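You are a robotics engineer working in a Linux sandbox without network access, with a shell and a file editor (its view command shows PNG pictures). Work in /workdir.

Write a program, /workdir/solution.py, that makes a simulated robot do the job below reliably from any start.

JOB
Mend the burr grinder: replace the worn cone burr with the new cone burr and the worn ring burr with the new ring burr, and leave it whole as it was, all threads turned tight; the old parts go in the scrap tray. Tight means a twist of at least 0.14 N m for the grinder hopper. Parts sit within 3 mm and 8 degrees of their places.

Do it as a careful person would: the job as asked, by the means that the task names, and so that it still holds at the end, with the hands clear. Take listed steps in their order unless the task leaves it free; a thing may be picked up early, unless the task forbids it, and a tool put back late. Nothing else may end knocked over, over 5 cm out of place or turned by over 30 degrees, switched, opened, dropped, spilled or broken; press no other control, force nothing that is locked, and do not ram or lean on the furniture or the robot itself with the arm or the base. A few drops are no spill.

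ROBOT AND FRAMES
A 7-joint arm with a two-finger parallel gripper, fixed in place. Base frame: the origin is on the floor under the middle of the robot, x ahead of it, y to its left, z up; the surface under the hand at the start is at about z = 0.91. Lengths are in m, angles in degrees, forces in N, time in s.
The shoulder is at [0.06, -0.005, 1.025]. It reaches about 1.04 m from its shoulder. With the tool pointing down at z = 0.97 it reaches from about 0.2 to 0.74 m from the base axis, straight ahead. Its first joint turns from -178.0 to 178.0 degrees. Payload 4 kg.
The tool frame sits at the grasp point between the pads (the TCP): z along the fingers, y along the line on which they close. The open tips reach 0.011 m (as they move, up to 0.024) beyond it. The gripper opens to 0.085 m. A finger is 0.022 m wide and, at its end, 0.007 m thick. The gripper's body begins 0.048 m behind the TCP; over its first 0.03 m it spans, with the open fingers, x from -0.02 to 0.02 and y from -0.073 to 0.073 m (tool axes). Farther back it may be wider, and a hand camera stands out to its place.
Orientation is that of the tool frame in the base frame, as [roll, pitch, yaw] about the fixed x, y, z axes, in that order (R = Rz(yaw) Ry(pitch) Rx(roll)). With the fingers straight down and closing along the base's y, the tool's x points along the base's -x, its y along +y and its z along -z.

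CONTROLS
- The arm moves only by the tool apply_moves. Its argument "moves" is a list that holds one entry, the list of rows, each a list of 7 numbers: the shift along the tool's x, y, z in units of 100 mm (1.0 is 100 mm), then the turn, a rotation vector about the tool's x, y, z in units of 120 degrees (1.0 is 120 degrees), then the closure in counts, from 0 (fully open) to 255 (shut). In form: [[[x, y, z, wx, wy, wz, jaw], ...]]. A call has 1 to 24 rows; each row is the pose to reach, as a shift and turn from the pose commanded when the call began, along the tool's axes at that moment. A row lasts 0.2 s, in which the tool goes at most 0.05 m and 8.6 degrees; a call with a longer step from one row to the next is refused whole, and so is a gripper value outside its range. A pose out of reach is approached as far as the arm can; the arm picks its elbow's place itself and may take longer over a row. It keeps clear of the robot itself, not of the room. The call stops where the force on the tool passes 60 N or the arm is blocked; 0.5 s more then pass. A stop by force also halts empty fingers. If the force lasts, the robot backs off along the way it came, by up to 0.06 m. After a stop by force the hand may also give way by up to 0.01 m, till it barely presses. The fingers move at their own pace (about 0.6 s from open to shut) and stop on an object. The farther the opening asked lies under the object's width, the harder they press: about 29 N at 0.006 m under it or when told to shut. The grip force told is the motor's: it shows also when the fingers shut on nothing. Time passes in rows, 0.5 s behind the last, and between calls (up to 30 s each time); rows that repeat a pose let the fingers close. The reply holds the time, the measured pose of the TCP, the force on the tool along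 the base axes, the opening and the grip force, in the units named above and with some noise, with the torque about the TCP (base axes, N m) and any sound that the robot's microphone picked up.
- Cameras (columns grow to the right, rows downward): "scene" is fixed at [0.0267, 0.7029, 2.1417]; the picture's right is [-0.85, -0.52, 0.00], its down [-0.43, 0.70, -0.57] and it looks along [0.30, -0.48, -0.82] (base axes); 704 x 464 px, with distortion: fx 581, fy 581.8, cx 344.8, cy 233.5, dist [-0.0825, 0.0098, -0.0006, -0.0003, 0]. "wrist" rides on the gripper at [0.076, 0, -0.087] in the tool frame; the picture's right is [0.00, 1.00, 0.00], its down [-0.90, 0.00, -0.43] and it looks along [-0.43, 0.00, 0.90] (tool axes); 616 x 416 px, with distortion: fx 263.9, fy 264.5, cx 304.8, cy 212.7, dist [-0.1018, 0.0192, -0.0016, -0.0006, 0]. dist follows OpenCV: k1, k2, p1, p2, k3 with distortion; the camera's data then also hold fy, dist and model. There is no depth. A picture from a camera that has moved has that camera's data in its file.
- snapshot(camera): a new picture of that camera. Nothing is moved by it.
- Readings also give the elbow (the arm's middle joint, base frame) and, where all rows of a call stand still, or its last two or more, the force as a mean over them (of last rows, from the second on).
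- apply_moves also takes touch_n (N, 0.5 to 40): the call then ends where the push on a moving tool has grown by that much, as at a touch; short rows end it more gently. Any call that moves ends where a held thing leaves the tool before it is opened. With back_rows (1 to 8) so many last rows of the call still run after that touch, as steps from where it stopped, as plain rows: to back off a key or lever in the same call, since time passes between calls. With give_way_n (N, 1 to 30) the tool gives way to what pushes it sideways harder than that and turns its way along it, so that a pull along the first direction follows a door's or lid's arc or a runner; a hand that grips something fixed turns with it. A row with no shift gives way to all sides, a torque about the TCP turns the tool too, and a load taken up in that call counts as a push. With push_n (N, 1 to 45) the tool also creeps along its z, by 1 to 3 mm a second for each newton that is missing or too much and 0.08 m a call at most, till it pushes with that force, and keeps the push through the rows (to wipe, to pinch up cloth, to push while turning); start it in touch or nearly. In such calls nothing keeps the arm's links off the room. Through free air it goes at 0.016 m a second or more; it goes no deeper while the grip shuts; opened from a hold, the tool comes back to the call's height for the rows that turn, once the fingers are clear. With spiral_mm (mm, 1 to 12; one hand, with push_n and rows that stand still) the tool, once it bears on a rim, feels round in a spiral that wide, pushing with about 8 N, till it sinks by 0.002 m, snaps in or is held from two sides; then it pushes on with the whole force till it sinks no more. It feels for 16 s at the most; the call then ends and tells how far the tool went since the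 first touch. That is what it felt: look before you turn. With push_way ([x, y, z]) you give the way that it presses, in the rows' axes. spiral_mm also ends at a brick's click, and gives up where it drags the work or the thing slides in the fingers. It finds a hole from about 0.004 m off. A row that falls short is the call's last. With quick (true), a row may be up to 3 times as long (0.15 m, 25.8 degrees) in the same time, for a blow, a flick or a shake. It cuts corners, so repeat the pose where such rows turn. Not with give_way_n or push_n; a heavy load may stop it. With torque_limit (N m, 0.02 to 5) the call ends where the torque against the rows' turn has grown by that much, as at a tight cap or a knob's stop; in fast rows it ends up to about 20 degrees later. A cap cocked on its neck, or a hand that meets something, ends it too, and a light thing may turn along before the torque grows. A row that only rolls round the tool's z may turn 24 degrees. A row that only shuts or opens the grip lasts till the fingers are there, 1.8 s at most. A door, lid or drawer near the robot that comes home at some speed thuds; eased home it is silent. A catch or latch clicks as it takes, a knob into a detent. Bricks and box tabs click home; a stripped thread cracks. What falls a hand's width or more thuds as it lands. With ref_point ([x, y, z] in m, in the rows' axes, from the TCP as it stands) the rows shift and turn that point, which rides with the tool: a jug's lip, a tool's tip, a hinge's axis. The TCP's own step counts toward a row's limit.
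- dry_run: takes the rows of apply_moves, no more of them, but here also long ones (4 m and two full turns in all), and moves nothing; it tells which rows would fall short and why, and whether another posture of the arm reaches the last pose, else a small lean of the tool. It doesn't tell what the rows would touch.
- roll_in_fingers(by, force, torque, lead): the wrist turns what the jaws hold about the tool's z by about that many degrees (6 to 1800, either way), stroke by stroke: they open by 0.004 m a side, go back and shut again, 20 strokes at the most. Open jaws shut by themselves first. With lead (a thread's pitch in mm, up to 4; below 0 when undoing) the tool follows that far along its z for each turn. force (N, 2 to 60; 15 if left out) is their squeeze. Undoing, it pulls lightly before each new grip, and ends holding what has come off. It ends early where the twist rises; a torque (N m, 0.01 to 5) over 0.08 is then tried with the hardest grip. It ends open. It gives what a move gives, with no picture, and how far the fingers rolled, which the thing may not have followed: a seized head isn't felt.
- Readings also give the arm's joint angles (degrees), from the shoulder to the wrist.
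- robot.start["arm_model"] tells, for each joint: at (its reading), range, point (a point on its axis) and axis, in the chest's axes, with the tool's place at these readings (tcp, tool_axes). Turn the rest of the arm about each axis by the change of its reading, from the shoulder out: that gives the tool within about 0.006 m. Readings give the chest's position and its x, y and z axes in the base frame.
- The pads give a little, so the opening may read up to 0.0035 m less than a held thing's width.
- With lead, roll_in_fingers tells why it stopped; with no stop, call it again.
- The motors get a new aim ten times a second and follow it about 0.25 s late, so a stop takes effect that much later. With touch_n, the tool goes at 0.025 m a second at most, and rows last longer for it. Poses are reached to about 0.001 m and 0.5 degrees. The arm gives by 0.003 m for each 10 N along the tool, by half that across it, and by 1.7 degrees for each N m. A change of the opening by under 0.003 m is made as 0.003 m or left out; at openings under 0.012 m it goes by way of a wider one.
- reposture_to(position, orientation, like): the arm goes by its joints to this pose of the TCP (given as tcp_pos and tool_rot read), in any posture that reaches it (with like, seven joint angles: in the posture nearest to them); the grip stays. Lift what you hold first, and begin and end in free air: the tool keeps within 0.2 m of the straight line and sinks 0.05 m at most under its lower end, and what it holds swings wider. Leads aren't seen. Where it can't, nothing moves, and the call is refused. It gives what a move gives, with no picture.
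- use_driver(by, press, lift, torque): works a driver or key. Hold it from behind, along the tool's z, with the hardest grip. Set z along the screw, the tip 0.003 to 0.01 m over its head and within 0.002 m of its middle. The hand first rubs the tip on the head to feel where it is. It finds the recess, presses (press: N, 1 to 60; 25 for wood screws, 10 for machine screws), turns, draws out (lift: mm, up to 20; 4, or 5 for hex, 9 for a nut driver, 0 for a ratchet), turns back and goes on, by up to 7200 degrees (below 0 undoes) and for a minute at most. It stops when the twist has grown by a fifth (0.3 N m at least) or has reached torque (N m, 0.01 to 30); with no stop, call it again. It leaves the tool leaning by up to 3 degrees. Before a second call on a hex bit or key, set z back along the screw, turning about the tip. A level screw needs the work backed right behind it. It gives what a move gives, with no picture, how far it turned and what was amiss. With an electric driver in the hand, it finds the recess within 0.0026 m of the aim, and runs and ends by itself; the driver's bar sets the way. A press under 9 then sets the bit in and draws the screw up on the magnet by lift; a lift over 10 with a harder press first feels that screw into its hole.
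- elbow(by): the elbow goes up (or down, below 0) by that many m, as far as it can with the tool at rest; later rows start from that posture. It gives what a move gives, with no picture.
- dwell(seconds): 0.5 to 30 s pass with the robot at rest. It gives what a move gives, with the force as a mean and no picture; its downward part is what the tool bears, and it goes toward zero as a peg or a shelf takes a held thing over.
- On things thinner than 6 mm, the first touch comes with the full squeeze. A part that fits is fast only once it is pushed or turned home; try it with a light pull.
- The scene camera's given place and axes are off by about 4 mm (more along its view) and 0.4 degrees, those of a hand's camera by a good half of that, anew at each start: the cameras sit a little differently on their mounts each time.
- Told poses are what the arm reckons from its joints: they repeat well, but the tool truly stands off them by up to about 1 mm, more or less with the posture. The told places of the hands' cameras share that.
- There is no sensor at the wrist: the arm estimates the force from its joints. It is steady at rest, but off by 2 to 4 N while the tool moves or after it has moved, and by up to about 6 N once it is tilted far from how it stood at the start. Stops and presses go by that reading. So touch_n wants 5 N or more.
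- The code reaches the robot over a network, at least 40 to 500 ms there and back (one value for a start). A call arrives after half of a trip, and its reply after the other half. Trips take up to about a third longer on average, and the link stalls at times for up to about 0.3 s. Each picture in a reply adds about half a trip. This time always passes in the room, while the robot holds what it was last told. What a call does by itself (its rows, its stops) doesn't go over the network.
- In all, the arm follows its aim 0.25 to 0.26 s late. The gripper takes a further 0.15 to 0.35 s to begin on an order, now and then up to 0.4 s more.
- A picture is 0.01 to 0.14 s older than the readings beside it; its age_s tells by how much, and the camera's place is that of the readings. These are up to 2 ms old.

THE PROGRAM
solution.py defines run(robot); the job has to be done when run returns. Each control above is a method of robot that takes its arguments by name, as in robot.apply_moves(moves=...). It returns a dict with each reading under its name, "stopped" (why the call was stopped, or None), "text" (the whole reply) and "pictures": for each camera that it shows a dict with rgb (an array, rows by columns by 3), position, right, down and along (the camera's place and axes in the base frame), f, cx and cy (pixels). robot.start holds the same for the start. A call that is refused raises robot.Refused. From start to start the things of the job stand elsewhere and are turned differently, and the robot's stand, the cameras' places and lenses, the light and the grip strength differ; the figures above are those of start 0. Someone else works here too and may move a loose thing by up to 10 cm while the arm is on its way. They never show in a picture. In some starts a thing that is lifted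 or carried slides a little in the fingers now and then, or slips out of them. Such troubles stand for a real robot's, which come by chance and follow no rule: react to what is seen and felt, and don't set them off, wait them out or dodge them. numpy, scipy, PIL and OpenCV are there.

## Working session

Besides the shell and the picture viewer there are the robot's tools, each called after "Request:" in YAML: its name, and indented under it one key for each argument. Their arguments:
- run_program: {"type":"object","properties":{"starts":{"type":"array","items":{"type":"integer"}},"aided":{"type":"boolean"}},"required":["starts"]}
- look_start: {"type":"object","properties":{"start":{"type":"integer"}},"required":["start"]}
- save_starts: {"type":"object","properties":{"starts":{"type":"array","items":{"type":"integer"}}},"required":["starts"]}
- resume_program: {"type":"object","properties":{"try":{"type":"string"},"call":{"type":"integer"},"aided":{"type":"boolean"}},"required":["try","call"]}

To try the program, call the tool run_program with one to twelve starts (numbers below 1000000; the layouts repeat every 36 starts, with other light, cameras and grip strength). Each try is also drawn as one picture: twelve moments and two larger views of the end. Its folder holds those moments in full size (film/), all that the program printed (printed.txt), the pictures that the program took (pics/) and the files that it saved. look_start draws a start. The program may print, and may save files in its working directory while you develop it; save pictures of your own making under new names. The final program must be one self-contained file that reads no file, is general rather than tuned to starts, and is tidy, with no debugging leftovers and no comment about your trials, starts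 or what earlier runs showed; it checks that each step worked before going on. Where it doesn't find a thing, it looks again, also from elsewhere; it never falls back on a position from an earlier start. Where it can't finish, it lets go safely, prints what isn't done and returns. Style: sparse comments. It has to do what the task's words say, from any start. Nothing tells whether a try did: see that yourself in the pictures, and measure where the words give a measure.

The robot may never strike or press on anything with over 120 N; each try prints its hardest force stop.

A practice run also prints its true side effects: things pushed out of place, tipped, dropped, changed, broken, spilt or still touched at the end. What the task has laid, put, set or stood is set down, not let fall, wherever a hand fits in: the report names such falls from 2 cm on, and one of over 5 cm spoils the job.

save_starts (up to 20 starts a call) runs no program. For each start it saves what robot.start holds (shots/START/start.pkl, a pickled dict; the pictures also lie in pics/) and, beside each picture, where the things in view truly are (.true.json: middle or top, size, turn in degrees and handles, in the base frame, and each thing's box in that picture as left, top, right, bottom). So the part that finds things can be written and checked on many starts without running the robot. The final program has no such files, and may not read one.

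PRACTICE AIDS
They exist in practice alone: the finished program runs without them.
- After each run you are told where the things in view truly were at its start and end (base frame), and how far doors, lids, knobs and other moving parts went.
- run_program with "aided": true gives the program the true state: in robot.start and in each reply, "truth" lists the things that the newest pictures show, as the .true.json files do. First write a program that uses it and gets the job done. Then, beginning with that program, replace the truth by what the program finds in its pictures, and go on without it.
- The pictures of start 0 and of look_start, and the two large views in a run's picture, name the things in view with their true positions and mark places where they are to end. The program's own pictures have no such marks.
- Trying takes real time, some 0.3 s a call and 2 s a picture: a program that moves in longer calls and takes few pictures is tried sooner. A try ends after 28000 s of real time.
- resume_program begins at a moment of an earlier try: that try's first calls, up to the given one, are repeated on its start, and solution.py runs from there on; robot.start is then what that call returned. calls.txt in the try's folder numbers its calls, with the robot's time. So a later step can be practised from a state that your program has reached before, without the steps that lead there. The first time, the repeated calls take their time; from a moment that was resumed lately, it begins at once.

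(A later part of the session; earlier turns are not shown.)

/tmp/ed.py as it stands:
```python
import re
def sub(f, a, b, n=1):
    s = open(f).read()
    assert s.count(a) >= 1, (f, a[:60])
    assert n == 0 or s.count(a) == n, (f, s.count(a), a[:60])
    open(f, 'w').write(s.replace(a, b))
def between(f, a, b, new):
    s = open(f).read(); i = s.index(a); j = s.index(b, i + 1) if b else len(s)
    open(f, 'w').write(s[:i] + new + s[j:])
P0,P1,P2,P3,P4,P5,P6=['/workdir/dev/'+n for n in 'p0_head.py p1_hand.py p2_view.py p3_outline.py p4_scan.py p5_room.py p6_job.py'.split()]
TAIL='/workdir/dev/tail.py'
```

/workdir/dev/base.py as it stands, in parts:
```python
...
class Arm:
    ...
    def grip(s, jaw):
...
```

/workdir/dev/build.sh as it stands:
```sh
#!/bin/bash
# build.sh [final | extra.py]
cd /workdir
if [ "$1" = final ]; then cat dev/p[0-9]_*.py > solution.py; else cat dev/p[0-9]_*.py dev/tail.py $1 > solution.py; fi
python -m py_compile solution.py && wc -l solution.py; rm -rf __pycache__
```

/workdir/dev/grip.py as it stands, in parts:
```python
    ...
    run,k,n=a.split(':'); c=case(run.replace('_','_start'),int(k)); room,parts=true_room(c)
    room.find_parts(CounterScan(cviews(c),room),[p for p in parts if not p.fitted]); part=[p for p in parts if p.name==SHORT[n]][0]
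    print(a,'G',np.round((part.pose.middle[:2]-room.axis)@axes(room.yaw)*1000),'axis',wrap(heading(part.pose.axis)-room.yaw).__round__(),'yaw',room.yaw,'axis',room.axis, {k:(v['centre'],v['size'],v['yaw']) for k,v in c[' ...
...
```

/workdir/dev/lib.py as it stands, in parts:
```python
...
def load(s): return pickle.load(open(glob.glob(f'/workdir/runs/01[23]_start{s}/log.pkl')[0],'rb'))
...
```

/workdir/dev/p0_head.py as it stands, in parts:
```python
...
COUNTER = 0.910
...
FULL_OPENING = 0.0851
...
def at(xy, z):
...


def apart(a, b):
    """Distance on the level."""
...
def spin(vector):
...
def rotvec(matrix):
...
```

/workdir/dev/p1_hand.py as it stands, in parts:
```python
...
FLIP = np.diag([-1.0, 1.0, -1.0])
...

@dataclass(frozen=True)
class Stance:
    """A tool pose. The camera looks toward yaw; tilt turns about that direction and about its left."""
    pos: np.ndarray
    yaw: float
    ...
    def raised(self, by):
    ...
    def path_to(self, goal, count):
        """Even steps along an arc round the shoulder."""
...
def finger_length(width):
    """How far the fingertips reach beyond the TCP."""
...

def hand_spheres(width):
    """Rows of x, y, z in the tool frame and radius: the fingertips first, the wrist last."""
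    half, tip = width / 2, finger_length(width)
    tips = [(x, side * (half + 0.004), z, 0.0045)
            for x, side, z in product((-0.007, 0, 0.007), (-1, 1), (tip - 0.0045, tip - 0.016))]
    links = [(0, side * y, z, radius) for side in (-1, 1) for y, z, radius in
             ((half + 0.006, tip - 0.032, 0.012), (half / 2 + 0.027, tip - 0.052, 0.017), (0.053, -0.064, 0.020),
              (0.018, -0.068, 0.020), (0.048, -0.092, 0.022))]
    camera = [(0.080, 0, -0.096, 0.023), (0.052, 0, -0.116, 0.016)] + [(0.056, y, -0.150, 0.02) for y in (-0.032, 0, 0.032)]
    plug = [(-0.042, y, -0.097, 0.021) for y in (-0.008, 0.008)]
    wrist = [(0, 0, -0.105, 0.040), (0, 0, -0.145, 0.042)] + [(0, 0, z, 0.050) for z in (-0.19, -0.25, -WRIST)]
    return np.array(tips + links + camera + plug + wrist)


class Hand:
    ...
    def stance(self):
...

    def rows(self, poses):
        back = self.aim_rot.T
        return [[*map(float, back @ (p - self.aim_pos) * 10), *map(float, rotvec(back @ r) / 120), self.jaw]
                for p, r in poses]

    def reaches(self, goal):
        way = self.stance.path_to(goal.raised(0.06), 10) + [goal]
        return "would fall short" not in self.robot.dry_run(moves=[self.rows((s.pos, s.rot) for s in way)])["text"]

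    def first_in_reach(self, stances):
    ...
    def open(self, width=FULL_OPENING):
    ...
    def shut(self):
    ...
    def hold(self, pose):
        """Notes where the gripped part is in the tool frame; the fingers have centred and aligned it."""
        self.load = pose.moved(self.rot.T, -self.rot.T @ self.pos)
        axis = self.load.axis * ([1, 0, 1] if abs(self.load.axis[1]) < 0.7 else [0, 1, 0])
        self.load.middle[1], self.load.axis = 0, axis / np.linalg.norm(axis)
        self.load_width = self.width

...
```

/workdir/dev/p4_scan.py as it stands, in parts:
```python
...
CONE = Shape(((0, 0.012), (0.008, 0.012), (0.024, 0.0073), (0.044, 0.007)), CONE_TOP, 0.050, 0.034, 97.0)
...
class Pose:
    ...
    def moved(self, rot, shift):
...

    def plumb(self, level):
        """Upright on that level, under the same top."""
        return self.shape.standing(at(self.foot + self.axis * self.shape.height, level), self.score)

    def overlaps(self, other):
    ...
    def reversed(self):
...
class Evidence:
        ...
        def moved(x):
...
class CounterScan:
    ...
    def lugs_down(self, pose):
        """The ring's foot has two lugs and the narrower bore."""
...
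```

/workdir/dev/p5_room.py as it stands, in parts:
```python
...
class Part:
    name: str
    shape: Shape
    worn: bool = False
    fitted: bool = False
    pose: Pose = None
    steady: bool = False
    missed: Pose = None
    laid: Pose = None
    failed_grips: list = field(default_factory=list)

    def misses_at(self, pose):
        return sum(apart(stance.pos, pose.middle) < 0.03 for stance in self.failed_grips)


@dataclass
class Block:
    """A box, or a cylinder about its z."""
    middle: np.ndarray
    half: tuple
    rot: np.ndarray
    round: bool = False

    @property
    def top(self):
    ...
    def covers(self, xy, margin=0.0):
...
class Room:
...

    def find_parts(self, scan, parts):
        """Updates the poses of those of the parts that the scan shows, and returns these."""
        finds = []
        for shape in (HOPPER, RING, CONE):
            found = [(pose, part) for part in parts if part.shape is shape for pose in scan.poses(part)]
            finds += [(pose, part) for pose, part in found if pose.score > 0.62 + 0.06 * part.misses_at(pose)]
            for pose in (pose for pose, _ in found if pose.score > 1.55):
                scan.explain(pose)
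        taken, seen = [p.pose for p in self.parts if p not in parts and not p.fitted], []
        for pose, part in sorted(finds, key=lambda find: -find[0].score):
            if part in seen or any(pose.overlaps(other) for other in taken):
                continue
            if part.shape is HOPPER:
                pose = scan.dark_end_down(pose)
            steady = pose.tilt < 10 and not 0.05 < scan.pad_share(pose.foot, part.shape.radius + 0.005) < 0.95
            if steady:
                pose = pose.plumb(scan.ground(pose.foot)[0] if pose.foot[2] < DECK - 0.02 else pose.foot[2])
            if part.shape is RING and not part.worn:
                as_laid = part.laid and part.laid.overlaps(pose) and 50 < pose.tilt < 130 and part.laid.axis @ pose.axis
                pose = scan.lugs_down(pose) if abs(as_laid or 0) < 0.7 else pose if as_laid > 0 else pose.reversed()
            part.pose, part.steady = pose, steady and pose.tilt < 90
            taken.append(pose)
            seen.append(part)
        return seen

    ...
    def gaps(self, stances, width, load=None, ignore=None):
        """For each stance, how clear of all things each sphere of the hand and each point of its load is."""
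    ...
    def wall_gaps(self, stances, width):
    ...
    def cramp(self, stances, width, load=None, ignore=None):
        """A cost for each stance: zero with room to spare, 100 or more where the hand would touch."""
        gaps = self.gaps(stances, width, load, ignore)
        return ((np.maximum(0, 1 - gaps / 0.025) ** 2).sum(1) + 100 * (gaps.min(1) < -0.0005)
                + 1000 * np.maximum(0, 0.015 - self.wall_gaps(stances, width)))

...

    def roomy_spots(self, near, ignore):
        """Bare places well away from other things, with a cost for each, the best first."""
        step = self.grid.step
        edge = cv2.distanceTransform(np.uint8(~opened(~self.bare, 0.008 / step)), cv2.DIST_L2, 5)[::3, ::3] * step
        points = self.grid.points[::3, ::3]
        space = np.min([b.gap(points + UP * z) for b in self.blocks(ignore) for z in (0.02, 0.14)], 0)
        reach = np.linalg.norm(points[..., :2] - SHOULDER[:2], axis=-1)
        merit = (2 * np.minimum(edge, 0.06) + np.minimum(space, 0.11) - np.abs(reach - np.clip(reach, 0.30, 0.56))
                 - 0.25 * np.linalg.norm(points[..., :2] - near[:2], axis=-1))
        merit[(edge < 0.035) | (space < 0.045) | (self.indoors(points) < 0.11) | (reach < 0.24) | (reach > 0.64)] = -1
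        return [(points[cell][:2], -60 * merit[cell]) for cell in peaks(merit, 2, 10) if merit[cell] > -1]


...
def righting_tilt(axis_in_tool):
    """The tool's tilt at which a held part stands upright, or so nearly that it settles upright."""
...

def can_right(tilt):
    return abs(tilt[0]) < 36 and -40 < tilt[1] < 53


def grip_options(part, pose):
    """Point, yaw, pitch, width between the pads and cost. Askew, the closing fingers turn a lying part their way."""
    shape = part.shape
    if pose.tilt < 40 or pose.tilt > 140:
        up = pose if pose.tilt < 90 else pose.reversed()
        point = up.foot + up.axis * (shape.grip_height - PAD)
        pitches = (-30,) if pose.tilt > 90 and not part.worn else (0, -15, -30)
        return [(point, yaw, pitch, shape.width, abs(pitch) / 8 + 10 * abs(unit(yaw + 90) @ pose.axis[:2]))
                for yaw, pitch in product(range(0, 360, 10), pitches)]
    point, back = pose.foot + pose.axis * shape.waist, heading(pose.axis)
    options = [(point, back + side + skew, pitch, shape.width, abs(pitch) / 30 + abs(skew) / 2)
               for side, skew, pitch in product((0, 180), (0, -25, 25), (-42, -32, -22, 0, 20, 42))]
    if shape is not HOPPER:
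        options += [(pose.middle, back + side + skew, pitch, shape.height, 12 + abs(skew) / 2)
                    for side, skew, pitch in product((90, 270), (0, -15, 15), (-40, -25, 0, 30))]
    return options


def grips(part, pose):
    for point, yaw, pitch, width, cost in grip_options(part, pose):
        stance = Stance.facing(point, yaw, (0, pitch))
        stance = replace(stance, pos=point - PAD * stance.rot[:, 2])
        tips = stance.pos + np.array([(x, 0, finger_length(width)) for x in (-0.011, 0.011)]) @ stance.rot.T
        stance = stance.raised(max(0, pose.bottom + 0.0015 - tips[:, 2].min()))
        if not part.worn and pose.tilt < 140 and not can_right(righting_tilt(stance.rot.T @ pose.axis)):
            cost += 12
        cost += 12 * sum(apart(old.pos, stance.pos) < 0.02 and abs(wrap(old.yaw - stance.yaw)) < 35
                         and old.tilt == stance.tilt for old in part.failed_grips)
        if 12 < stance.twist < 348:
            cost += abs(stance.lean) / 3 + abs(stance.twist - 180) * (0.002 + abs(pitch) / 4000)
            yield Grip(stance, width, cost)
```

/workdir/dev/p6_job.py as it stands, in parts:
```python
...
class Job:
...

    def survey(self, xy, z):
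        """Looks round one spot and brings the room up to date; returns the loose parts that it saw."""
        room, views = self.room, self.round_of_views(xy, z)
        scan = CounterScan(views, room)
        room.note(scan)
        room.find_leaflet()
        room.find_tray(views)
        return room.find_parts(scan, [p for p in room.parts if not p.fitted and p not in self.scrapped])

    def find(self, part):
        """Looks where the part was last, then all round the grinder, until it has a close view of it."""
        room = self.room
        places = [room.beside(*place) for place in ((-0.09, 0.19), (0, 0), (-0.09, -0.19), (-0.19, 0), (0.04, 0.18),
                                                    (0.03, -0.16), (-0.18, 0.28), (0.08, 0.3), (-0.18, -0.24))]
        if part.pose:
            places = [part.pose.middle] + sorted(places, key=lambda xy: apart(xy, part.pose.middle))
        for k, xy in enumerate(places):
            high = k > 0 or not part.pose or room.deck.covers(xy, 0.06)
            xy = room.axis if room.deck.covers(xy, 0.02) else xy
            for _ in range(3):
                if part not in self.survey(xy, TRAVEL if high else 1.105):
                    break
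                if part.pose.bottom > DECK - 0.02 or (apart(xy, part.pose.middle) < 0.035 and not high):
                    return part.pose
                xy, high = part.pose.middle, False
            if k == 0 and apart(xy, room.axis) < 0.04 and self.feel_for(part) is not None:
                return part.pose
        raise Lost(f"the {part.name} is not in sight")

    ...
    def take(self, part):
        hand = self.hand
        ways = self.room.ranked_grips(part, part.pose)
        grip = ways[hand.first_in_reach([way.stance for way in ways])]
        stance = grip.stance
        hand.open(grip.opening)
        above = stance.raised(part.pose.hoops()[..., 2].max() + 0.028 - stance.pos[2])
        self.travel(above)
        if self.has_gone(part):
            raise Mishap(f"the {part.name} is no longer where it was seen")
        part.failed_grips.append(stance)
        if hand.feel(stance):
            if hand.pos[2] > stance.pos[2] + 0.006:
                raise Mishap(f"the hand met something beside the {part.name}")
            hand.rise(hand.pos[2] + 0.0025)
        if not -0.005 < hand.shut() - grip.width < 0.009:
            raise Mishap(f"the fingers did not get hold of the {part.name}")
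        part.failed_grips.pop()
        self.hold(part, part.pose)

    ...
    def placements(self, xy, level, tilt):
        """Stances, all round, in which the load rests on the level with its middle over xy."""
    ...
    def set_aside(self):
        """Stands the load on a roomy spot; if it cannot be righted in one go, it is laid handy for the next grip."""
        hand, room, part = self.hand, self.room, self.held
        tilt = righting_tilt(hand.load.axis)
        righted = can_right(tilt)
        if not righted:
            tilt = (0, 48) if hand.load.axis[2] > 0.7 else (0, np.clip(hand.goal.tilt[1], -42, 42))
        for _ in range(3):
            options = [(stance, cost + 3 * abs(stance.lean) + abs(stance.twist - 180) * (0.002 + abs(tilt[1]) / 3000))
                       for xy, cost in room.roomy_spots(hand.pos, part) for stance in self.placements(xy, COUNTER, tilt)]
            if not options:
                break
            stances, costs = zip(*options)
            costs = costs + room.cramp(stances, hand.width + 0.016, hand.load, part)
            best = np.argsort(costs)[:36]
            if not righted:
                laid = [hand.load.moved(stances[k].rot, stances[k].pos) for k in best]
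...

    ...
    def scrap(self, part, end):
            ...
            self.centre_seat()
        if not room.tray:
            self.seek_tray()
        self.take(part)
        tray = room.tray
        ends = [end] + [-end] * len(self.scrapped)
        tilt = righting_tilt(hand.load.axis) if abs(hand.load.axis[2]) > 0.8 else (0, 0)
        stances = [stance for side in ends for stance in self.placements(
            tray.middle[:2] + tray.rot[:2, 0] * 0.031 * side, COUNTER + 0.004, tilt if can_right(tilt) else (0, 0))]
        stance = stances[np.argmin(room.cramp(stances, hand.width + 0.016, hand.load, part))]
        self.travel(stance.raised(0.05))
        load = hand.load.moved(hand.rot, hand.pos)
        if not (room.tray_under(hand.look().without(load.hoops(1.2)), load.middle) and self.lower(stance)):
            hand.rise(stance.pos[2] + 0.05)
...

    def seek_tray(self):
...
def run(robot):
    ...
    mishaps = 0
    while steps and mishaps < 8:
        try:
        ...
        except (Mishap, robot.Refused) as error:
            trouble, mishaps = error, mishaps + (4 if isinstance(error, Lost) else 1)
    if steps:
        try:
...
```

```bash
cd /workdir; export OMP_NUM_THREADS=1 OPENBLAS_NUM_THREADS=1; cat > /tmp/e.py <<'E'
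exec(open('/tmp/ed.py').read())
between(P1,'    def rows(self, poses):','    def reaches(','''    def rows(self, poses):
        back, turn, rows = self.aim_rot.T, np.zeros(3), []
        for pos, rot in poses:
            short = rotvec(back @ rot)
            turn = short if np.linalg.norm(short - turn) < 180 else short * (1 - 360 / np.linalg.norm(short))
            rows.append([*map(float, back @ (pos - self.aim_pos) * 10), *map(float, turn / 120), self.jaw])
        return rows

''')
sub(P1,'''        way = self.stance.path_to(goal.raised(0.06), 10) + [goal]''','''        way = self.stance.path_to(goal.raised(0.06), 16) + [goal]''')
sub(P1,'''def hand_spheres(width):''','''def tip_depth(width, rot):
    """How far the lowest corner of the fingertips is under the TCP."""
    return 0.011 * abs(rot[2, 0]) - finger_length(width) * rot[2, 2]


def hand_spheres(width):''')
sub(P1,'''        self.load = pose.moved(self.rot.T, -self.rot.T @ self.pos)''','''        self.load = pose.seen_from(self)''')
sub(P4,'''    def plumb(self, level):''','''    def seen_from(self, tool):
        return self.moved(tool.rot.T, -tool.rot.T @ tool.pos)

    def plumb(self, level):''')
between(P5,'''    failed_grips: list''','''

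@dataclass
class Block''','''    failed_grips: list = field(default_factory=list)
    mirages: list = field(default_factory=list)

    def could_be(self, pose, sought):
        """Only the part that is sought may have gone far, and where the fingers shut on nothing is suspect."""
        if self.pose and not sought and apart(pose.middle, self.pose.middle) > 0.12 and pose.score < self.pose.score:
            return False
        return pose.score > 0.62 + 0.09 * sum(pose.overlaps(other) for other in self.mirages)

    def way_round(self, pose):
        """A lying part's pose, turned end for end if need be, if it is still as the hand laid it."""
        if self.laid and self.laid.overlaps(pose) and 50 < pose.tilt < 130 and abs(self.laid.axis @ pose.axis) > 0.7:
            return pose if self.laid.axis @ pose.axis > 0 else pose.reversed()
        return None
''')
sub(P5,'def find_parts(self, scan, parts):','def find_parts(self, scan, parts, sought=None):')
sub(P5,'if pose.score > 0.62 + 0.06 * part.misses_at(pose)]','if part.could_be(pose, part is sought)]')
between(P5,'                as_laid = part.laid','            part.pose, part.steady = pose','''                pose = part.way_round(pose) or scan.lugs_down(pose)
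''')
between(P5,'        return ((np.maximum(0, 1 - gaps / 0.025)','    def roomy_spots','''        return ((np.maximum(0, 1 - gaps / 0.025) ** 2).sum(1) + np.interp(gaps.min(1), (-0.001, 0, 0.003), (100, 25, 0))
                + 1000 * np.maximum(0, 0.015 - self.wall_gaps(stances, width)))

    def ranked_grips(self, part, pose):
        """The ways to take the part, the best first. Nothing else may come between the closing fingers."""
        ways, options = list(grips(part, pose)), []
        for width in {way.width for way in ways}:
            alike = [way for way in ways if way.width == width]
            stances = [way.stance for way in alike]
            pinches = self.gaps(stances, width, ignore=part).min(1) < -0.001
            for spare, extra in ((0.013, 15), (0.024, 0)):
                opening = min(width + spare, FULL_OPENING)
                cramps = self.cramp(stances, opening, ignore=part) + 100 * pinches + extra
                options += [replace(way, cost=way.cost + cost, opening=opening) for way, cost in zip(alike, cramps)]
                pinches |= self.gaps(stances, opening, ignore=part).min(1) < -0.001
        return sorted(options, key=lambda way: way.cost)

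''')
between(P5,'def can_right(tilt):','def grip_options','''def can_right(load, width):
    """Whether the tool can tilt that far, and without the fingertips landing first."""
    tilt = righting_tilt(load.axis)
    rot = spin(at(tilt, 0)) @ FLIP
    return abs(tilt[0]) < 36 and -40 < tilt[1] < 53 and tip_depth(width, rot) < 0.003 - load.moved(rot, 0).bottom


''')
sub(P5,'''                    for side, skew, pitch in product((90, 270), (0, -15, 15), (-40, -25, 0, 30))]
''','''                    for side, skew, pitch in product((90, 270), (0, -15, 15), (-40, -25, 0, 30))]
    if shape is CONE:
        options += [(pose.foot + pose.axis * 0.004, back + side, pitch, 2 * shape.radius, 14)
                    for side, pitch in product((0, 180), (-42, -22, 0, 20, 42))]
''')
between(P5,'        tips = stance.pos + np.array','            cost += 12\n','''        stance = stance.raised(max(0, pose.bottom + 0.0015 + tip_depth(width, stance.rot) - stance.pos[2]))
        if not part.worn and pose.tilt < 140 and not can_right(pose.seen_from(stance), width):
''')
sub(P6,'def survey(self, xy, z):','def survey(self, xy, z, sought=None):')
sub(P6,'if not p.fitted and p not in self.scrapped])','if not p.fitted and p not in self.scrapped], sought)')
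sub(P6,'TRAVEL if high else 1.105):','TRAVEL if high else 1.105, part):')
sub(P6,'''        if not -0.005 < hand.shut() - grip.width < 0.009:
''','''        if hand.shut() < 0.004:
            part.mirages.append(part.pose)
        if not -0.005 < hand.width - grip.width < 0.009:
''')
sub(P6,'''        tilt = righting_tilt(hand.load.axis)
        righted = can_right(tilt)
''','''        tilt, righted = righting_tilt(hand.load.axis), can_right(hand.load, hand.width)
''')
between(P6,'''        if not room.tray:
            self.seek_tray()''','''        stance = stances[np.argmin''','''        if not room.tray:
            self.seek_tray()
        tray = room.tray
        if len(part.failed_grips) > 2 and tray.covers(part.pose.middle):
            print(f"The {part.name} fell into the tray, where the fingers cannot get at it.")
            return self.scrapped.append(part)
        self.take(part)
        upright = abs(hand.load.axis[2]) > 0.8 and can_right(hand.load, hand.width)
        tilt = righting_tilt(hand.load.axis) if upright else (0, 0)
        places = [tray.middle + tray.rot[:, 0] * 0.031 * side for side in [end] + [-end] * len(self.scrapped)]
        stances = [stance for place in places for stance in self.placements(place[:2], COUNTER + 0.004, tilt)]
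''')
sub(P6,'while steps and mishaps < 8:','while steps and mishaps < 12:')
sub(P6,'(4 if isinstance(error, Lost) else 1)','(6 if isinstance(error, Lost) else 1)')
E
python /tmp/e.py; sed -i 's/room.find_parts(CounterScan(cviews(c),room),\[p for p in parts if not p.fitted\]); part=\[p for p in parts if p.name==SHORT\[n\]\]\[0\]/part=[p for p in parts if p.name==SHORT[n]][0]; room.find_parts(CounterScan(cviews(c),room),[p for p in parts if not p.fitted and (p is part or p.name!="new ring burr")],part)/; s/\[:14\]/[:6]/' dev/grip.py;  python dev/grip.py 030_88:126:wc 030_89:138:wc 030_94:223:nc 030_94:99:wr
```

```text
Traceback (most recent call last):
  File "/workdir/dev/grip.py", line 15, in <module>
    part=[p for p in parts if p.name==SHORT[n]][0]; room.find_parts(CounterScan(cviews(c),room),[p for p in parts if not p.fitted and (p is part or p.name!="new ring burr")],part)
                                                    ~~~~~~~~~~~~~~~^^^^^^^^^^^^^^^^^^^^^^^^^^^^^^^^^^^^^^^^^^^^^^^^^^^^^^^^^^^^^^^^^^^^^^^^^^^^^^^^^^^^^^^^^^^^^^^^^^^^^^^^^^^^^^^^
  File "/workdir/dev/p5_room.py", line 174, in find_parts
    if part in seen or any(pose.overlaps(other) for other in taken):
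                       ~~~^^^^^^^^^^^^^^^^^^^^^^^^^^^^^^^^^^^^^^^^^
  File "/workdir/dev/p5_room.py", line 174, in <genexpr>
    if part in seen or any(pose.overlaps(other) for other in taken):
                           ~~~~~~~~~~~~~^^^^^^^
  File "/workdir/dev/p4_scan.py", line 83, in overlaps
    return np.linalg.norm(self.middle - other.middle) < 0.8 * (self.shape.radius + other.shape.radius)
                                        ^^^^^^^^^^^^
AttributeError: 'NoneType' object has no attribute 'middle'
```

```bash
cd /workdir; export OMP_NUM_THREADS=1 OPENBLAS_NUM_THREADS=1; sed -i 's/^    part=\[p for p in parts if p.name==SHORT\[n\]\]\[0\]; room.find_parts(CounterScan(cviews(c),room),.*$/    part=[p for p in parts if p.name==SHORT[n]][0]\n    for p in parts:\n        t=c["known"].get(NAMES.get(p.name,p.name))\n        if t and not p.fitted: p.pose=Pose(p.shape,np.array(t["centre"]),UP,1.8)\n    room.find_parts(CounterScan(cviews(c),room),[part],part)/' dev/grip.py;  python dev/grip.py 030_88:126:wc 030_89:138:wc 030_94:223:nc 030_94:99:wr
```

```text
030_88:126:wc G [ -19. -196.] axis 58 yaw 0.5 axis [0.45 0.1 ] {'scrap tray': ([0.395, -0.106, 0.924], [0.14, 0.12, 0.028], -94.0), 'grinder leaflet': ([0.635, -0.004, 1.043], [0.42, 0.193, 0.265], -89.0)}
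   cost 116 G[ -19. -196.] z938 twist 178 tilt (0, 0) lean 0 w44 open 57  gap -0.7 block 8 sphere 8
   cost 125 G[ -19. -196.] z938 twist 178 tilt (0, 0) lean 0 w44 open 68  gap -1.9 block 8 sphere 8
   cost 141 G[ -14. -197.] z941 twist 178 tilt (0, -25) lean 0 w44 open 57  gap -3.1 block 8 sphere 9
   cost 142 G[ -31. -214.] z941 twist 256 tilt (0, 20) lean 0 w24 open 37  gap -2.2 block 8 sphere 10
   cost 142 G[ -28. -211.] z939 twist 255 tilt (0, 0) lean 0 w24 open 37  gap -2.9 block 10 sphere 12
   cost 143 G[ -28. -211.] z939 twist 75 tilt (0, 0) lean 0 w24 open 37  gap -2.9 block 10 sphere 17
030_89:138:wc G [ 36. -82.] axis 178 yaw 0.5 axis [ 0.5 -0. ] {'scrap tray': ([0.435, -0.18, 0.924], [0.14, 0.12, 0.028], -97.0), 'grinder leaflet': ([0.727, -0.125, 1.043], [0.42, 0.193, 0.265], -92.0)}
   cost 15 G[ 35. -87.] z937 twist 99 tilt (0, -25) lean 0 w44 open 68  gap 8.3 block 3 sphere 2
   cost 15 G[ 35. -89.] z936 twist 99 tilt (0, -40) lean 0 w44 open 68  gap 7.6 block 5 sphere 18
   cost 24 G[ 37. -87.] z937 twist 114 tilt (0, -25) lean 0 w44 open 68  gap 4.7 block 3 sphere 0
   cost 30 G[ 35. -87.] z937 twist 99 tilt (0, -25) lean 0 w44 open 57  gap 6.4 block 3 sphere 2
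   cost 31 G[ 35. -89.] z936 twist 99 tilt (0, -40) lean 0 w44 open 57  gap 6.1 block 5 sphere 18
   cost 38 G[ 34. -87.] z937 twist 84 tilt (0, -25) lean 0 w44 open 68  gap 1.4 block 3 sphere 2
030_94:223:nc G [-112.   49.] axis -29 yaw 0.5 axis [0.45 0.1 ] {'scrap tray': ([0.381, -0.084, 0.924], [0.14, 0.12, 0.028], 12.0), 'grinder leaflet': ([0.641, 0.131, 1.043], [0.42, 0.193, 0.265], -93.0)}
   cost 27 G[-135.   61.] z936 twist 120 tilt (0, 42) lean 0 w24 open 48  gap 19.0 block 3 sphere 8
   cost 27 G[-132.   59.] z937 twist 120 tilt (0, 20) lean 0 w24 open 48  gap 9.1 block 0 sphere 22
   cost 27 G[-132.   60.] z938 twist 300 tilt (0, -22) lean 0 w24 open 48  gap 18.5 block 3 sphere 2
   cost 27 G[-128.   57.] z935 twist 301 tilt (0, 0) lean 0 w24 open 48  gap 4.0 block 0 sphere 28
   cost 28 G[-135.   61.] z936 twist 300 tilt (0, -42) lean 0 w24 open 48  gap 19.0 block 3 sphere 2
   cost 42 G[-135.   61.] z936 twist 120 tilt (0, 42) lean 0 w24 open 37  gap 17.4 block 3 sphere 8
030_94:99:wr G [-115. -153.] axis 0 yaw 0.5 axis [0.45 0.1 ] {'scrap tray': ([0.347, -0.096, 0.924], [0.14, 0.12, 0.028], -58.0), 'grinder leaflet': ([0.641, 0.131, 1.043], [0.42, 0.193, 0.265], -93.0)}
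   cost 24 G[-114. -156.] z948 twist 112 tilt (0, -15) lean 0 w44 open 57  gap 2.9 block 5 sphere 2
   cost 24 G[-113. -158.] z946 twist 122 tilt (0, -30) lean 0 w44 open 57  gap 4.0 block 8 sphere 0
   cost 27 G[-112. -158.] z946 twist 132 tilt (0, -30) lean 0 w44 open 57  gap 2.8 block 9 sphere 13
   cost 27 G[-114. -159.] z946 twist 112 tilt (0, -30) lean 0 w44 open 57  gap 2.7 block 5 sphere 2
   cost 27 G[-114. -156.] z948 twist 122 tilt (0, -15) lean 0 w44 open 57  gap 2.5 block 9 sphere 13
   cost 32 G[-118. -149.] z947 twist 331 tilt (0, -30) lean -4 w44 open 57  gap 2.4 block 9 sphere 18
```

```bash
cd /workdir; dev/build.sh
```

```text
1918 solution.py
```

Request:
run_program:
  starts: [216,217,218,219,220,221,222,223,224,225,226,227]
  aided: true

```text
start 216: the program ran to its end; ended at 748 s after 376 calls; force stops 0; side effects: none; picture: runs/031_start216/film.png
truly, at the start (base frame, m): new cone burr middle [0.613, 0.224, 0.932], turned 148.0 degrees; new ring burr middle [0.346, 0.291, 0.925], turned -118.0 degrees; grinder hopper middle [0.5, 0.05, 1.099], turned -90.0 degrees; scrap tray top [0.463, -0.139, 0.914], turned -113.0 degrees; scrap tray middle [0.463, -0.139, 0.924], turned -113.0 degrees; burr grinder middle [0.488, 0.05, 0.994], turned -90.0 degrees; grinder leaflet middle [0.71, -0.055, 1.043], turned -96.0 degrees
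truly, at the end (base frame, m): new cone burr middle [0.5, 0.05, 1.082], turned -90.0 degrees; new ring burr middle [0.501, 0.05, 1.073], turned -90.0 degrees; grinder hopper middle [0.5, 0.05, 1.099], turned -145.0 degrees; worn cone burr middle [0.452, -0.167, 0.936], turned 137.0 degrees; worn ring burr middle [0.477, -0.111, 0.927], turned 145.0 degrees; scrap tray top [0.463, -0.139, 0.914], turned -113.0 degrees; burr grinder middle [0.488, 0.05, 0.994], turned -90.0 degrees; grinder leaflet middle [0.71, -0.055, 1.043], turned -96.0 degrees; scrap tray middle [0.463, -0.139, 0.924], turned -113.0 degrees; spares pad middle [0.43, 0.25, 0.912], turned -90.0 degrees
truly, parts that move: tap lever turns from 0 (shut) to 40 (open) degrees: 0 at the start, 0 to 0 on the way, 0 at the end; tap spout turns from 0 (shut) to 60 (open) degrees: 0 at the start, 0 to 0 on the way, 0 at the end
The grinder is mended.
376 calls !! Mishap in cross: a part slipped out of the fingers|!! Mishap in take: the new ring burr is no longer where it was seen

start 217: the program ran to its end; ended at 697 s after 285 calls; force stops 0; side effects: none; picture: runs/031_start217/film.png
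truly, at the start (base frame, m): new cone burr middle [0.333, 0.17, 0.934], turned -159.0 degrees; new ring burr middle [0.482, 0.133, 0.926], turned 124.0 degrees; grinder hopper middle [0.45, 0.0, 1.099], turned -90.0 degrees; scrap tray top [0.376, -0.171, 0.914], turned -100.0 degrees; burr grinder middle [0.438, 0.0, 0.994], turned -90.0 degrees; scrap tray middle [0.376, -0.171, 0.924], turned -100.0 degrees; spares pad middle [0.425, 0.187, 0.912], turned -106.0 degrees; grinder leaflet middle [0.645, -0.062, 1.043], turned -85.0 degrees
truly, at the end (base frame, m): new cone burr middle [0.45, 0.0, 1.082], turned -90.0 degrees; new ring burr middle [0.45, 0.0, 1.073], turned 90.0 degrees; grinder hopper middle [0.45, 0.0, 1.099], turned -145.0 degrees; worn cone burr middle [0.373, -0.201, 0.936], turned 177.0 degrees; worn ring burr middle [0.383, -0.14, 0.927], turned -173.0 degrees; scrap tray top [0.376, -0.171, 0.914], turned -100.0 degrees; burr grinder middle [0.438, 0.0, 0.994], turned -90.0 degrees; grinder leaflet middle [0.645, -0.062, 1.043], turned -85.0 degrees; scrap tray middle [0.376, -0.171, 0.924], turned -100.0 degrees; spares pad middle [0.425, 0.187, 0.912], turned -106.0 degrees
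truly, parts that move: tap lever turns from 0 (shut) to 40 (open) degrees: 0 at the start, 0 to 0 on the way, 0 at the end; tap spout turns from 0 (shut) to 60 (open) degrees: 0 at the start, 0 to 0 on the way, 0 at the end
The grinder is mended.
285 calls

start 218: the program ran to its end; ended at 522 s after 238 calls; force stops 0; side effects: none; picture: runs/031_start218/film.png
truly, at the start (base frame, m): new cone burr middle [0.472, 0.378, 0.932], turned -70.0 degrees; new ring burr middle [0.26, 0.302, 0.923], turned -85.0 degrees; grinder hopper middle [0.45, 0.1, 1.099], turned -90.0 degrees; scrap tray top [0.398, -0.137, 0.914], turned -115.0 degrees; burr grinder middle [0.438, 0.1, 0.994], turned -90.0 degrees; scrap tray middle [0.398, -0.137, 0.924], turned -115.0 degrees; grinder leaflet middle [0.659, 0.122, 1.043], turned -87.0 degrees
truly, at the end (base frame, m): new cone burr middle [0.45, 0.1, 1.082], turned -29.0 degrees; new ring burr middle [0.45, 0.1, 1.073], turned -91.0 degrees; grinder hopper middle [0.45, 0.1, 1.099], turned -149.0 degrees; worn cone burr middle [0.385, -0.166, 0.936], turned -28.0 degrees; worn ring burr middle [0.411, -0.109, 0.927], turned 142.0 degrees; scrap tray top [0.398, -0.137, 0.914], turned -115.0 degrees; burr grinder middle [0.438, 0.1, 0.994], turned -90.0 degrees; grinder leaflet middle [0.659, 0.122, 1.043], turned -87.0 degrees; spares pad middle [0.38, 0.3, 0.912], turned -90.0 degrees; scrap tray middle [0.398, -0.137, 0.924], turned -115.0 degrees
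truly, parts that move: tap spout turns from 0 (shut) to 60 (open) degrees: 0 at the start, 0 to 0 on the way, 0 at the end; tap lever turns from 0 (shut) to 40 (open) degrees: 0 at the start, 0 to 0 on the way, 0 at the end
The grinder is mended.
238 calls

start 219: the program ran to its end; ended at 504 s after 237 calls; force stops 0; side effects: none; picture: runs/031_start219/film.png
truly, at the start (base frame, m): new cone burr middle [0.387, 0.207, 0.932], turned 44.0 degrees; new ring burr middle [0.499, 0.385, 0.923], turned -135.0 degrees; grinder hopper middle [0.55, 0.1, 1.099], turned -90.0 degrees; scrap tray top [0.506, -0.104, 0.914], turned -76.0 degrees; scrap tray middle [0.506, -0.104, 0.924], turned -76.0 degrees; burr grinder middle [0.538, 0.1, 0.994], turned -90.0 degrees; grinder leaflet middle [0.756, -0.016, 1.043], turned -94.0 degrees
truly, at the end (base frame, m): new cone burr middle [0.55, 0.1, 1.082], turned 90.0 degrees; new ring burr middle [0.55, 0.1, 1.073], turned -91.0 degrees; grinder hopper middle [0.55, 0.1, 1.099], turned -154.0 degrees; worn cone burr middle [0.516, -0.136, 0.936], turned 3.0 degrees; worn ring burr middle [0.499, -0.074, 0.927], turned -170.0 degrees; scrap tray top [0.506, -0.104, 0.914], turned -76.0 degrees; burr grinder middle [0.538, 0.1, 0.994], turned -90.0 degrees; grinder leaflet middle [0.756, -0.016, 1.043], turned -94.0 degrees; scrap tray middle [0.506, -0.104, 0.924], turned -76.0 degrees; spares pad middle [0.48, 0.3, 0.912], turned -90.0 degrees
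truly, parts that move: tap spout turns from 0 (shut) to 60 (open) degrees: 0 at the start, 0 to 0 on the way, 0 at the end; tap lever turns from 0 (shut) to 40 (open) degrees: 0 at the start, 0 to 0 on the way, 0 at the end
The grinder is mended.
237 calls

start 220: the program ran to its end; ended at 570 s after 267 calls; force stops 0; side effects: none; picture: runs/031_start220/film.png
truly, at the start (base frame, m): new cone burr middle [0.576, 0.251, 0.932], turned -96.0 degrees; new ring burr middle [0.245, 0.192, 0.923], turned -78.0 degrees; grinder hopper middle [0.45, 0.05, 1.099], turned -90.0 degrees; scrap tray top [0.404, -0.176, 0.914], turned -83.0 degrees; burr grinder middle [0.438, 0.05, 0.994], turned -90.0 degrees; spares pad middle [0.38, 0.25, 0.912], turned -90.0 degrees; scrap tray middle [0.404, -0.176, 0.924], turned -83.0 degrees; grinder leaflet middle [0.66, -0.025, 1.043], turned -85.0 degrees
truly, at the end (base frame, m): new cone burr middle [0.45, 0.05, 1.082], turned 150.0 degrees; new ring burr middle [0.45, 0.05, 1.073], turned -92.0 degrees; grinder hopper middle [0.45, 0.05, 1.099], turned -150.0 degrees; worn cone burr middle [0.407, -0.207, 0.936], turned -11.0 degrees; worn ring burr middle [0.4, -0.145, 0.927], turned 177.0 degrees; scrap tray top [0.404, -0.177, 0.914], turned -83.0 degrees; burr grinder middle [0.437, 0.05, 0.994], turned -90.0 degrees; grinder leaflet middle [0.66, -0.025, 1.043], turned -85.0 degrees; spares pad middle [0.38, 0.25, 0.912], turned -90.0 degrees; scrap tray middle [0.404, -0.177, 0.924], turned -83.0 degrees
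truly, parts that move: tap lever turns from 0 (shut) to 40 (open) degrees: 0 at the start, 0 to 0 on the way, 0 at the end; tap spout turns from 0 (shut) to 60 (open) degrees: 0 at the start, 0 to 0 on the way, 0 at the end
The grinder is mended.
267 calls !! Mishap in take: the new cone burr is no longer where it was seen

start 221: the program ran to its end; ended at 611 s after 288 calls; force stops 0; side effects: none; picture: runs/031_start221/film.png
truly, at the start (base frame, m): new cone burr middle [0.584, 0.17, 0.932], turned -156.0 degrees; new ring burr middle [0.681, 0.254, 0.923], turned -118.0 degrees; grinder hopper middle [0.6, 0.05, 1.099], turned -90.0 degrees; scrap tray top [0.503, -0.149, 0.914], turned -105.0 degrees; burr grinder middle [0.588, 0.05, 0.994], turned -90.0 degrees; scrap tray middle [0.503, -0.149, 0.924], turned -105.0 degrees; spares pad middle [0.53, 0.25, 0.912], turned -90.0 degrees
truly, at the end (base frame, m): new cone burr middle [0.6, 0.05, 1.082], turned -150.0 degrees; new ring burr middle [0.6, 0.05, 1.073], turned 89.0 degrees; grinder hopper middle [0.6, 0.05, 1.099], turned -148.0 degrees; worn cone burr middle [0.494, -0.179, 0.936], turned 157.0 degrees; worn ring burr middle [0.511, -0.12, 0.927], turned 145.0 degrees; scrap tray top [0.503, -0.149, 0.914], turned -105.0 degrees; burr grinder middle [0.587, 0.05, 0.994], turned -90.0 degrees; grinder leaflet middle [0.81, -0.032, 1.043], turned -87.0 degrees; spares pad middle [0.53, 0.25, 0.912], turned -90.0 degrees; scrap tray middle [0.503, -0.149, 0.924], turned -105.0 degrees
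truly, parts that move: tap lever turns from 0 (shut) to 40 (open) degrees: 0 at the start, 0 to 0 on the way, 0 at the end
The grinder is mended.
288 calls !! Mishap in take: the new ring burr is no longer where it was seen

start 222: the program ran to its end; ended at 594 s after 235 calls; force stops 0; side effects: none; picture: runs/031_start222/film.png
truly, at the start (base frame, m): new cone burr middle [0.106, 0.382, 0.932], turned 170.0 degrees; new ring burr middle [0.073, 0.627, 0.923], turned -159.0 degrees; grinder hopper middle [0.318, 0.46, 1.099], turned -45.0 degrees; scrap tray top [0.428, 0.338, 0.914], turned -58.0 degrees; scrap tray middle [0.428, 0.338, 0.924], turned -58.0 degrees; burr grinder middle [0.309, 0.451, 0.994], turned -45.0 degrees
truly, at the end (base frame, m): new cone burr middle [0.318, 0.46, 1.082], turned -165.0 degrees; new ring burr middle [0.318, 0.46, 1.073], turned 135.0 degrees; grinder hopper middle [0.318, 0.46, 1.099], turned -101.0 degrees; worn cone burr middle [0.443, 0.312, 0.936], turned 14.0 degrees; worn ring burr middle [0.41, 0.364, 0.927], turned -179.0 degrees; scrap tray top [0.428, 0.338, 0.914], turned -58.0 degrees; burr grinder middle [0.309, 0.451, 0.994], turned -45.0 degrees; grinder leaflet middle [0.447, 0.63, 1.043], turned -45.0 degrees; scrap tray middle [0.428, 0.338, 0.924], turned -58.0 degrees; spares pad middle [0.127, 0.552, 0.912], turned -45.0 degrees
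truly, parts that move: tap spout turns from 0 (shut) to 60 (open) degrees: 0 at the start, 0 to 0 on the way, 0 at the end; tap lever turns from 0 (shut) to 40 (open) degrees: 0 at the start, 0 to 0 on the way, 0 at the end
The grinder is mended.
235 calls

start 223: the program ran to its end; ended at 588 s after 257 calls; force stops 0; side effects: none; picture: runs/031_start223/film.png
truly, at the start (base frame, m): new cone burr middle [0.292, 0.247, 0.935], turned 108.0 degrees; new ring burr middle [0.469, 0.334, 0.923], turned -35.0 degrees; grinder hopper middle [0.45, 0.1, 1.099], turned -90.0 degrees; scrap tray top [0.439, -0.111, 0.914], turned -88.0 degrees; scrap tray middle [0.439, -0.111, 0.924], turned -88.0 degrees; burr grinder middle [0.438, 0.1, 0.994], turned -90.0 degrees; grinder leaflet middle [0.649, 0.155, 1.043], turned -86.0 degrees
truly, at the end (base frame, m): new cone burr middle [0.45, 0.1, 1.082], turned 150.0 degrees; new ring burr middle [0.45, 0.1, 1.073], turned -91.0 degrees; grinder hopper middle [0.45, 0.1, 1.099], turned -154.0 degrees; worn cone burr middle [0.441, -0.142, 0.936], turned -1.0 degrees; worn ring burr middle [0.437, -0.08, 0.927], turned 168.0 degrees; scrap tray top [0.439, -0.111, 0.914], turned -88.0 degrees; burr grinder middle [0.438, 0.1, 0.994], turned -90.0 degrees; grinder leaflet middle [0.649, 0.155, 1.043], turned -86.0 degrees; scrap tray middle [0.439, -0.111, 0.924], turned -88.0 degrees; spares pad middle [0.308, 0.301, 0.912], turned -127.0 degrees
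truly, parts that move: tap lever turns from 0 (shut) to 40 (open) degrees: 0 at the start, 0 to 0 on the way, 0 at the end; tap spout turns from 0 (shut) to 60 (open) degrees: 0 at the start, 0 to 0 on the way, 0 at the end
The grinder is mended.
257 calls

start 224: the program ran to its end; ended at 532 s after 246 calls; force stops 0; side effects: none; picture: runs/031_start224/film.png
truly, at the start (base frame, m): new cone burr middle [0.634, -0.205, 0.932], turned -27.0 degrees; new ring burr middle [0.275, -0.042, 0.923], turned -152.0 degrees; grinder hopper middle [0.354, -0.283, 1.099], turned -135.0 degrees; worn cone burr middle [0.354, -0.283, 1.082], turned -135.0 degrees; worn ring burr middle [0.354, -0.283, 1.073], turned -135.0 degrees; scrap tray top [0.148, -0.332, 0.914], turned -144.0 degrees; spares pad middle [0.445, -0.092, 0.912], turned -135.0 degrees; burr grinder middle [0.345, -0.274, 0.994], turned -135.0 degrees; grinder leaflet middle [0.476, -0.429, 1.043], turned -135.0 degrees; scrap tray middle [0.148, -0.332, 0.924], turned -144.0 degrees
truly, at the end (base frame, m): new cone burr middle [0.354, -0.283, 1.082], turned -15.0 degrees; new ring burr middle [0.354, -0.283, 1.073], turned -136.0 degrees; grinder hopper middle [0.354, -0.283, 1.099], turned 163.0 degrees; worn cone burr middle [0.123, -0.351, 0.936], turned 125.0 degrees; worn ring burr middle [0.173, -0.314, 0.927], turned 135.0 degrees; scrap tray top [0.148, -0.332, 0.914], turned -144.0 degrees; burr grinder middle [0.345, -0.274, 0.994], turned -135.0 degrees; grinder leaflet middle [0.476, -0.429, 1.043], turned -135.0 degrees; scrap tray middle [0.148, -0.332, 0.924], turned -144.0 degrees; spares pad middle [0.445, -0.092, 0.912], turned -135.0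 degrees
truly, parts that move: tap spout turns from 0 (shut) to 60 (open) degrees: 0 at the start, 0 to 0 on the way, 0 at the end; tap lever turns from 0 (shut) to 40 (open) degrees: 0 at the start, 0 to 0 on the way, 0 at the end
The grinder is mended.
246 calls !! Mishap in take: the new cone burr is no longer where it was seen

start 225: the program ran to its end; ended at 569 s after 235 calls; force stops 0; side effects: none; picture: runs/031_start225/film.png
truly, at the start (base frame, m): new cone burr middle [0.468, -0.282, 0.932], turned 80.0 degrees; new ring burr middle [0.273, -0.164, 0.923], turned 165.0 degrees; grinder hopper middle [0.283, -0.354, 1.099], turned -135.0 degrees; worn cone burr middle [0.283, -0.354, 1.082], turned -135.0 degrees; worn ring burr middle [0.283, -0.354, 1.073], turned -135.0 degrees; scrap tray top [0.165, -0.471, 0.914], turned -133.0 degrees; spares pad middle [0.375, -0.163, 0.912], turned -135.0 degrees; burr grinder middle [0.274, -0.345, 0.994], turned -135.0 degrees
truly, at the end (base frame, m): new cone burr middle [0.283, -0.354, 1.082], turned 105.0 degrees; new ring burr middle [0.283, -0.354, 1.073], turned -138.0 degrees; grinder hopper middle [0.283, -0.354, 1.099], turned 168.0 degrees; worn cone burr middle [0.144, -0.495, 0.936], turned -36.0 degrees; worn ring burr middle [0.185, -0.449, 0.927], turned 170.0 degrees; scrap tray top [0.165, -0.471, 0.914], turned -133.0 degrees; burr grinder middle [0.274, -0.345, 0.994], turned -135.0 degrees; grinder leaflet middle [0.333, -0.573, 1.043], turned -138.0 degrees; scrap tray middle [0.165, -0.471, 0.924], turned -133.0 degrees; spares pad middle [0.375, -0.163, 0.912], turned -135.0 degrees
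truly, parts that move: tap spout turns from 0 (shut) to 60 (open) degrees: 0 at the start, 0 to 0 on the way, 0 at the end; sink unit cupboard door turns from 0 (shut) to 94 (open) degrees: 0 at the start, 0 to 0 on the way, 0 at the end; tap lever turns from 0 (shut) to 40 (open) degrees: 0 at the start, 0 to 0 on the way, 0 at the end
The grinder is mended.
235 calls

start 226: the program ran to its end; ended at 924 s after 344 calls; force stops 0; side effects: worn cone was dropped, not set down; picture: runs/031_start226/film.png
truly, at the start (base frame, m): new cone burr middle [0.464, 0.237, 0.936], turned -145.0 degrees; new ring burr middle [0.608, 0.24, 0.923], turned -13.0 degrees; grinder hopper middle [0.55, 0.1, 1.099], turned -90.0 degrees; scrap tray top [0.538, -0.059, 0.914], turned -96.0 degrees; burr grinder middle [0.538, 0.1, 0.994], turned -90.0 degrees; scrap tray middle [0.538, -0.059, 0.924], turned -96.0 degrees; spares pad middle [0.462, 0.259, 0.912], turned -118.0 degrees; grinder leaflet middle [0.78, 0.073, 1.043], turned -91.0 degrees
truly, at the end (base frame, m): new cone burr middle [0.464, 0.237, 0.936], turned -145.0 degrees; new ring burr middle [0.608, 0.24, 0.923], turned -13.0 degrees; grinder hopper middle [0.343, 0.103, 0.949], turned 35.0 degrees; worn cone burr middle [0.555, 0.027, 0.954], turned -143.0 degrees; worn ring burr middle [0.541, -0.028, 0.927], turned 156.0 degrees; burr grinder middle [0.538, 0.1, 0.994], turned -90.0 degrees; scrap tray middle [0.538, -0.059, 0.924], turned -96.0 degrees; grinder leaflet middle [0.78, 0.073, 1.043], turned -91.0 degrees; spares pad middle [0.462, 0.259, 0.912], turned -118.0 degrees
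Stopped because the hand met something on its way down. Not done: put the worn cone burr in the tray; look at the empty seat; fit the new cone burr; look at the seat with the cone burr; fit the new ring burr; screw on the hopper.
344 calls !! Mishap in cross: a part slipped out of the fingers|!! Mishap in take: the hand met something on its way down|!! Mishap in take: the hand met something on its way down|!! Mishap in take: the hand met something on its way down|!! Mishap in take: the hand met something on its way down|!! Mishap in take: the hand met something on its way down|!! Mishap in take: the hand met something on its way down|!! Mishap in take: the hand met something on its way down|!! Mishap in take: the hand met somethin

start 227: the program ran to its end; ended at 562 s after 266 calls; force stops 0; side effects: none; picture: runs/031_start227/film.png
truly, at the start (base frame, m): new cone burr middle [0.497, -0.333, 0.932], turned 21.0 degrees; new ring burr middle [0.344, -0.147, 0.927], turned -6.0 degrees; grinder hopper middle [0.354, -0.354, 1.099], turned -135.0 degrees; scrap tray top [0.228, -0.47, 0.914], turned -126.0 degrees; spares pad middle [0.387, -0.177, 0.912], turned -134.0 degrees; burr grinder middle [0.345, -0.345, 0.994], turned -135.0 degrees; tap spout middle [0.922, -0.068, 1.182], turned to 0.0 degrees (shut 0.0, open 60.0)
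truly, at the end (base frame, m): new cone burr middle [0.354, -0.354, 1.082], turned 165.0 degrees; new ring burr middle [0.353, -0.354, 1.073], turned 43.0 degrees; grinder hopper middle [0.354, -0.354, 1.099], turned 169.0 degrees; worn cone burr middle [0.208, -0.495, 0.936], turned -38.0 degrees; worn ring burr middle [0.244, -0.445, 0.927], turned 168.0 degrees; scrap tray top [0.228, -0.47, 0.914], turned -126.0 degrees; burr grinder middle [0.345, -0.345, 0.994], turned -135.0 degrees; grinder leaflet middle [0.405, -0.595, 1.043], turned -134.0 degrees; scrap tray middle [0.228, -0.47, 0.924], turned -126.0 degrees; spares pad middle [0.387, -0.178, 0.912], turned -134.0 degrees
truly, parts that move: tap spout turns from 0 (shut) to 60 (open) degrees: 0 at the start, 0 to 0 on the way, 0 at the end; sink unit cupboard door turns from 0 (shut) to 94 (open) degrees: 0 at the start, 0 to 0 on the way, 0 at the end
The grinder is mended.
266 calls
```

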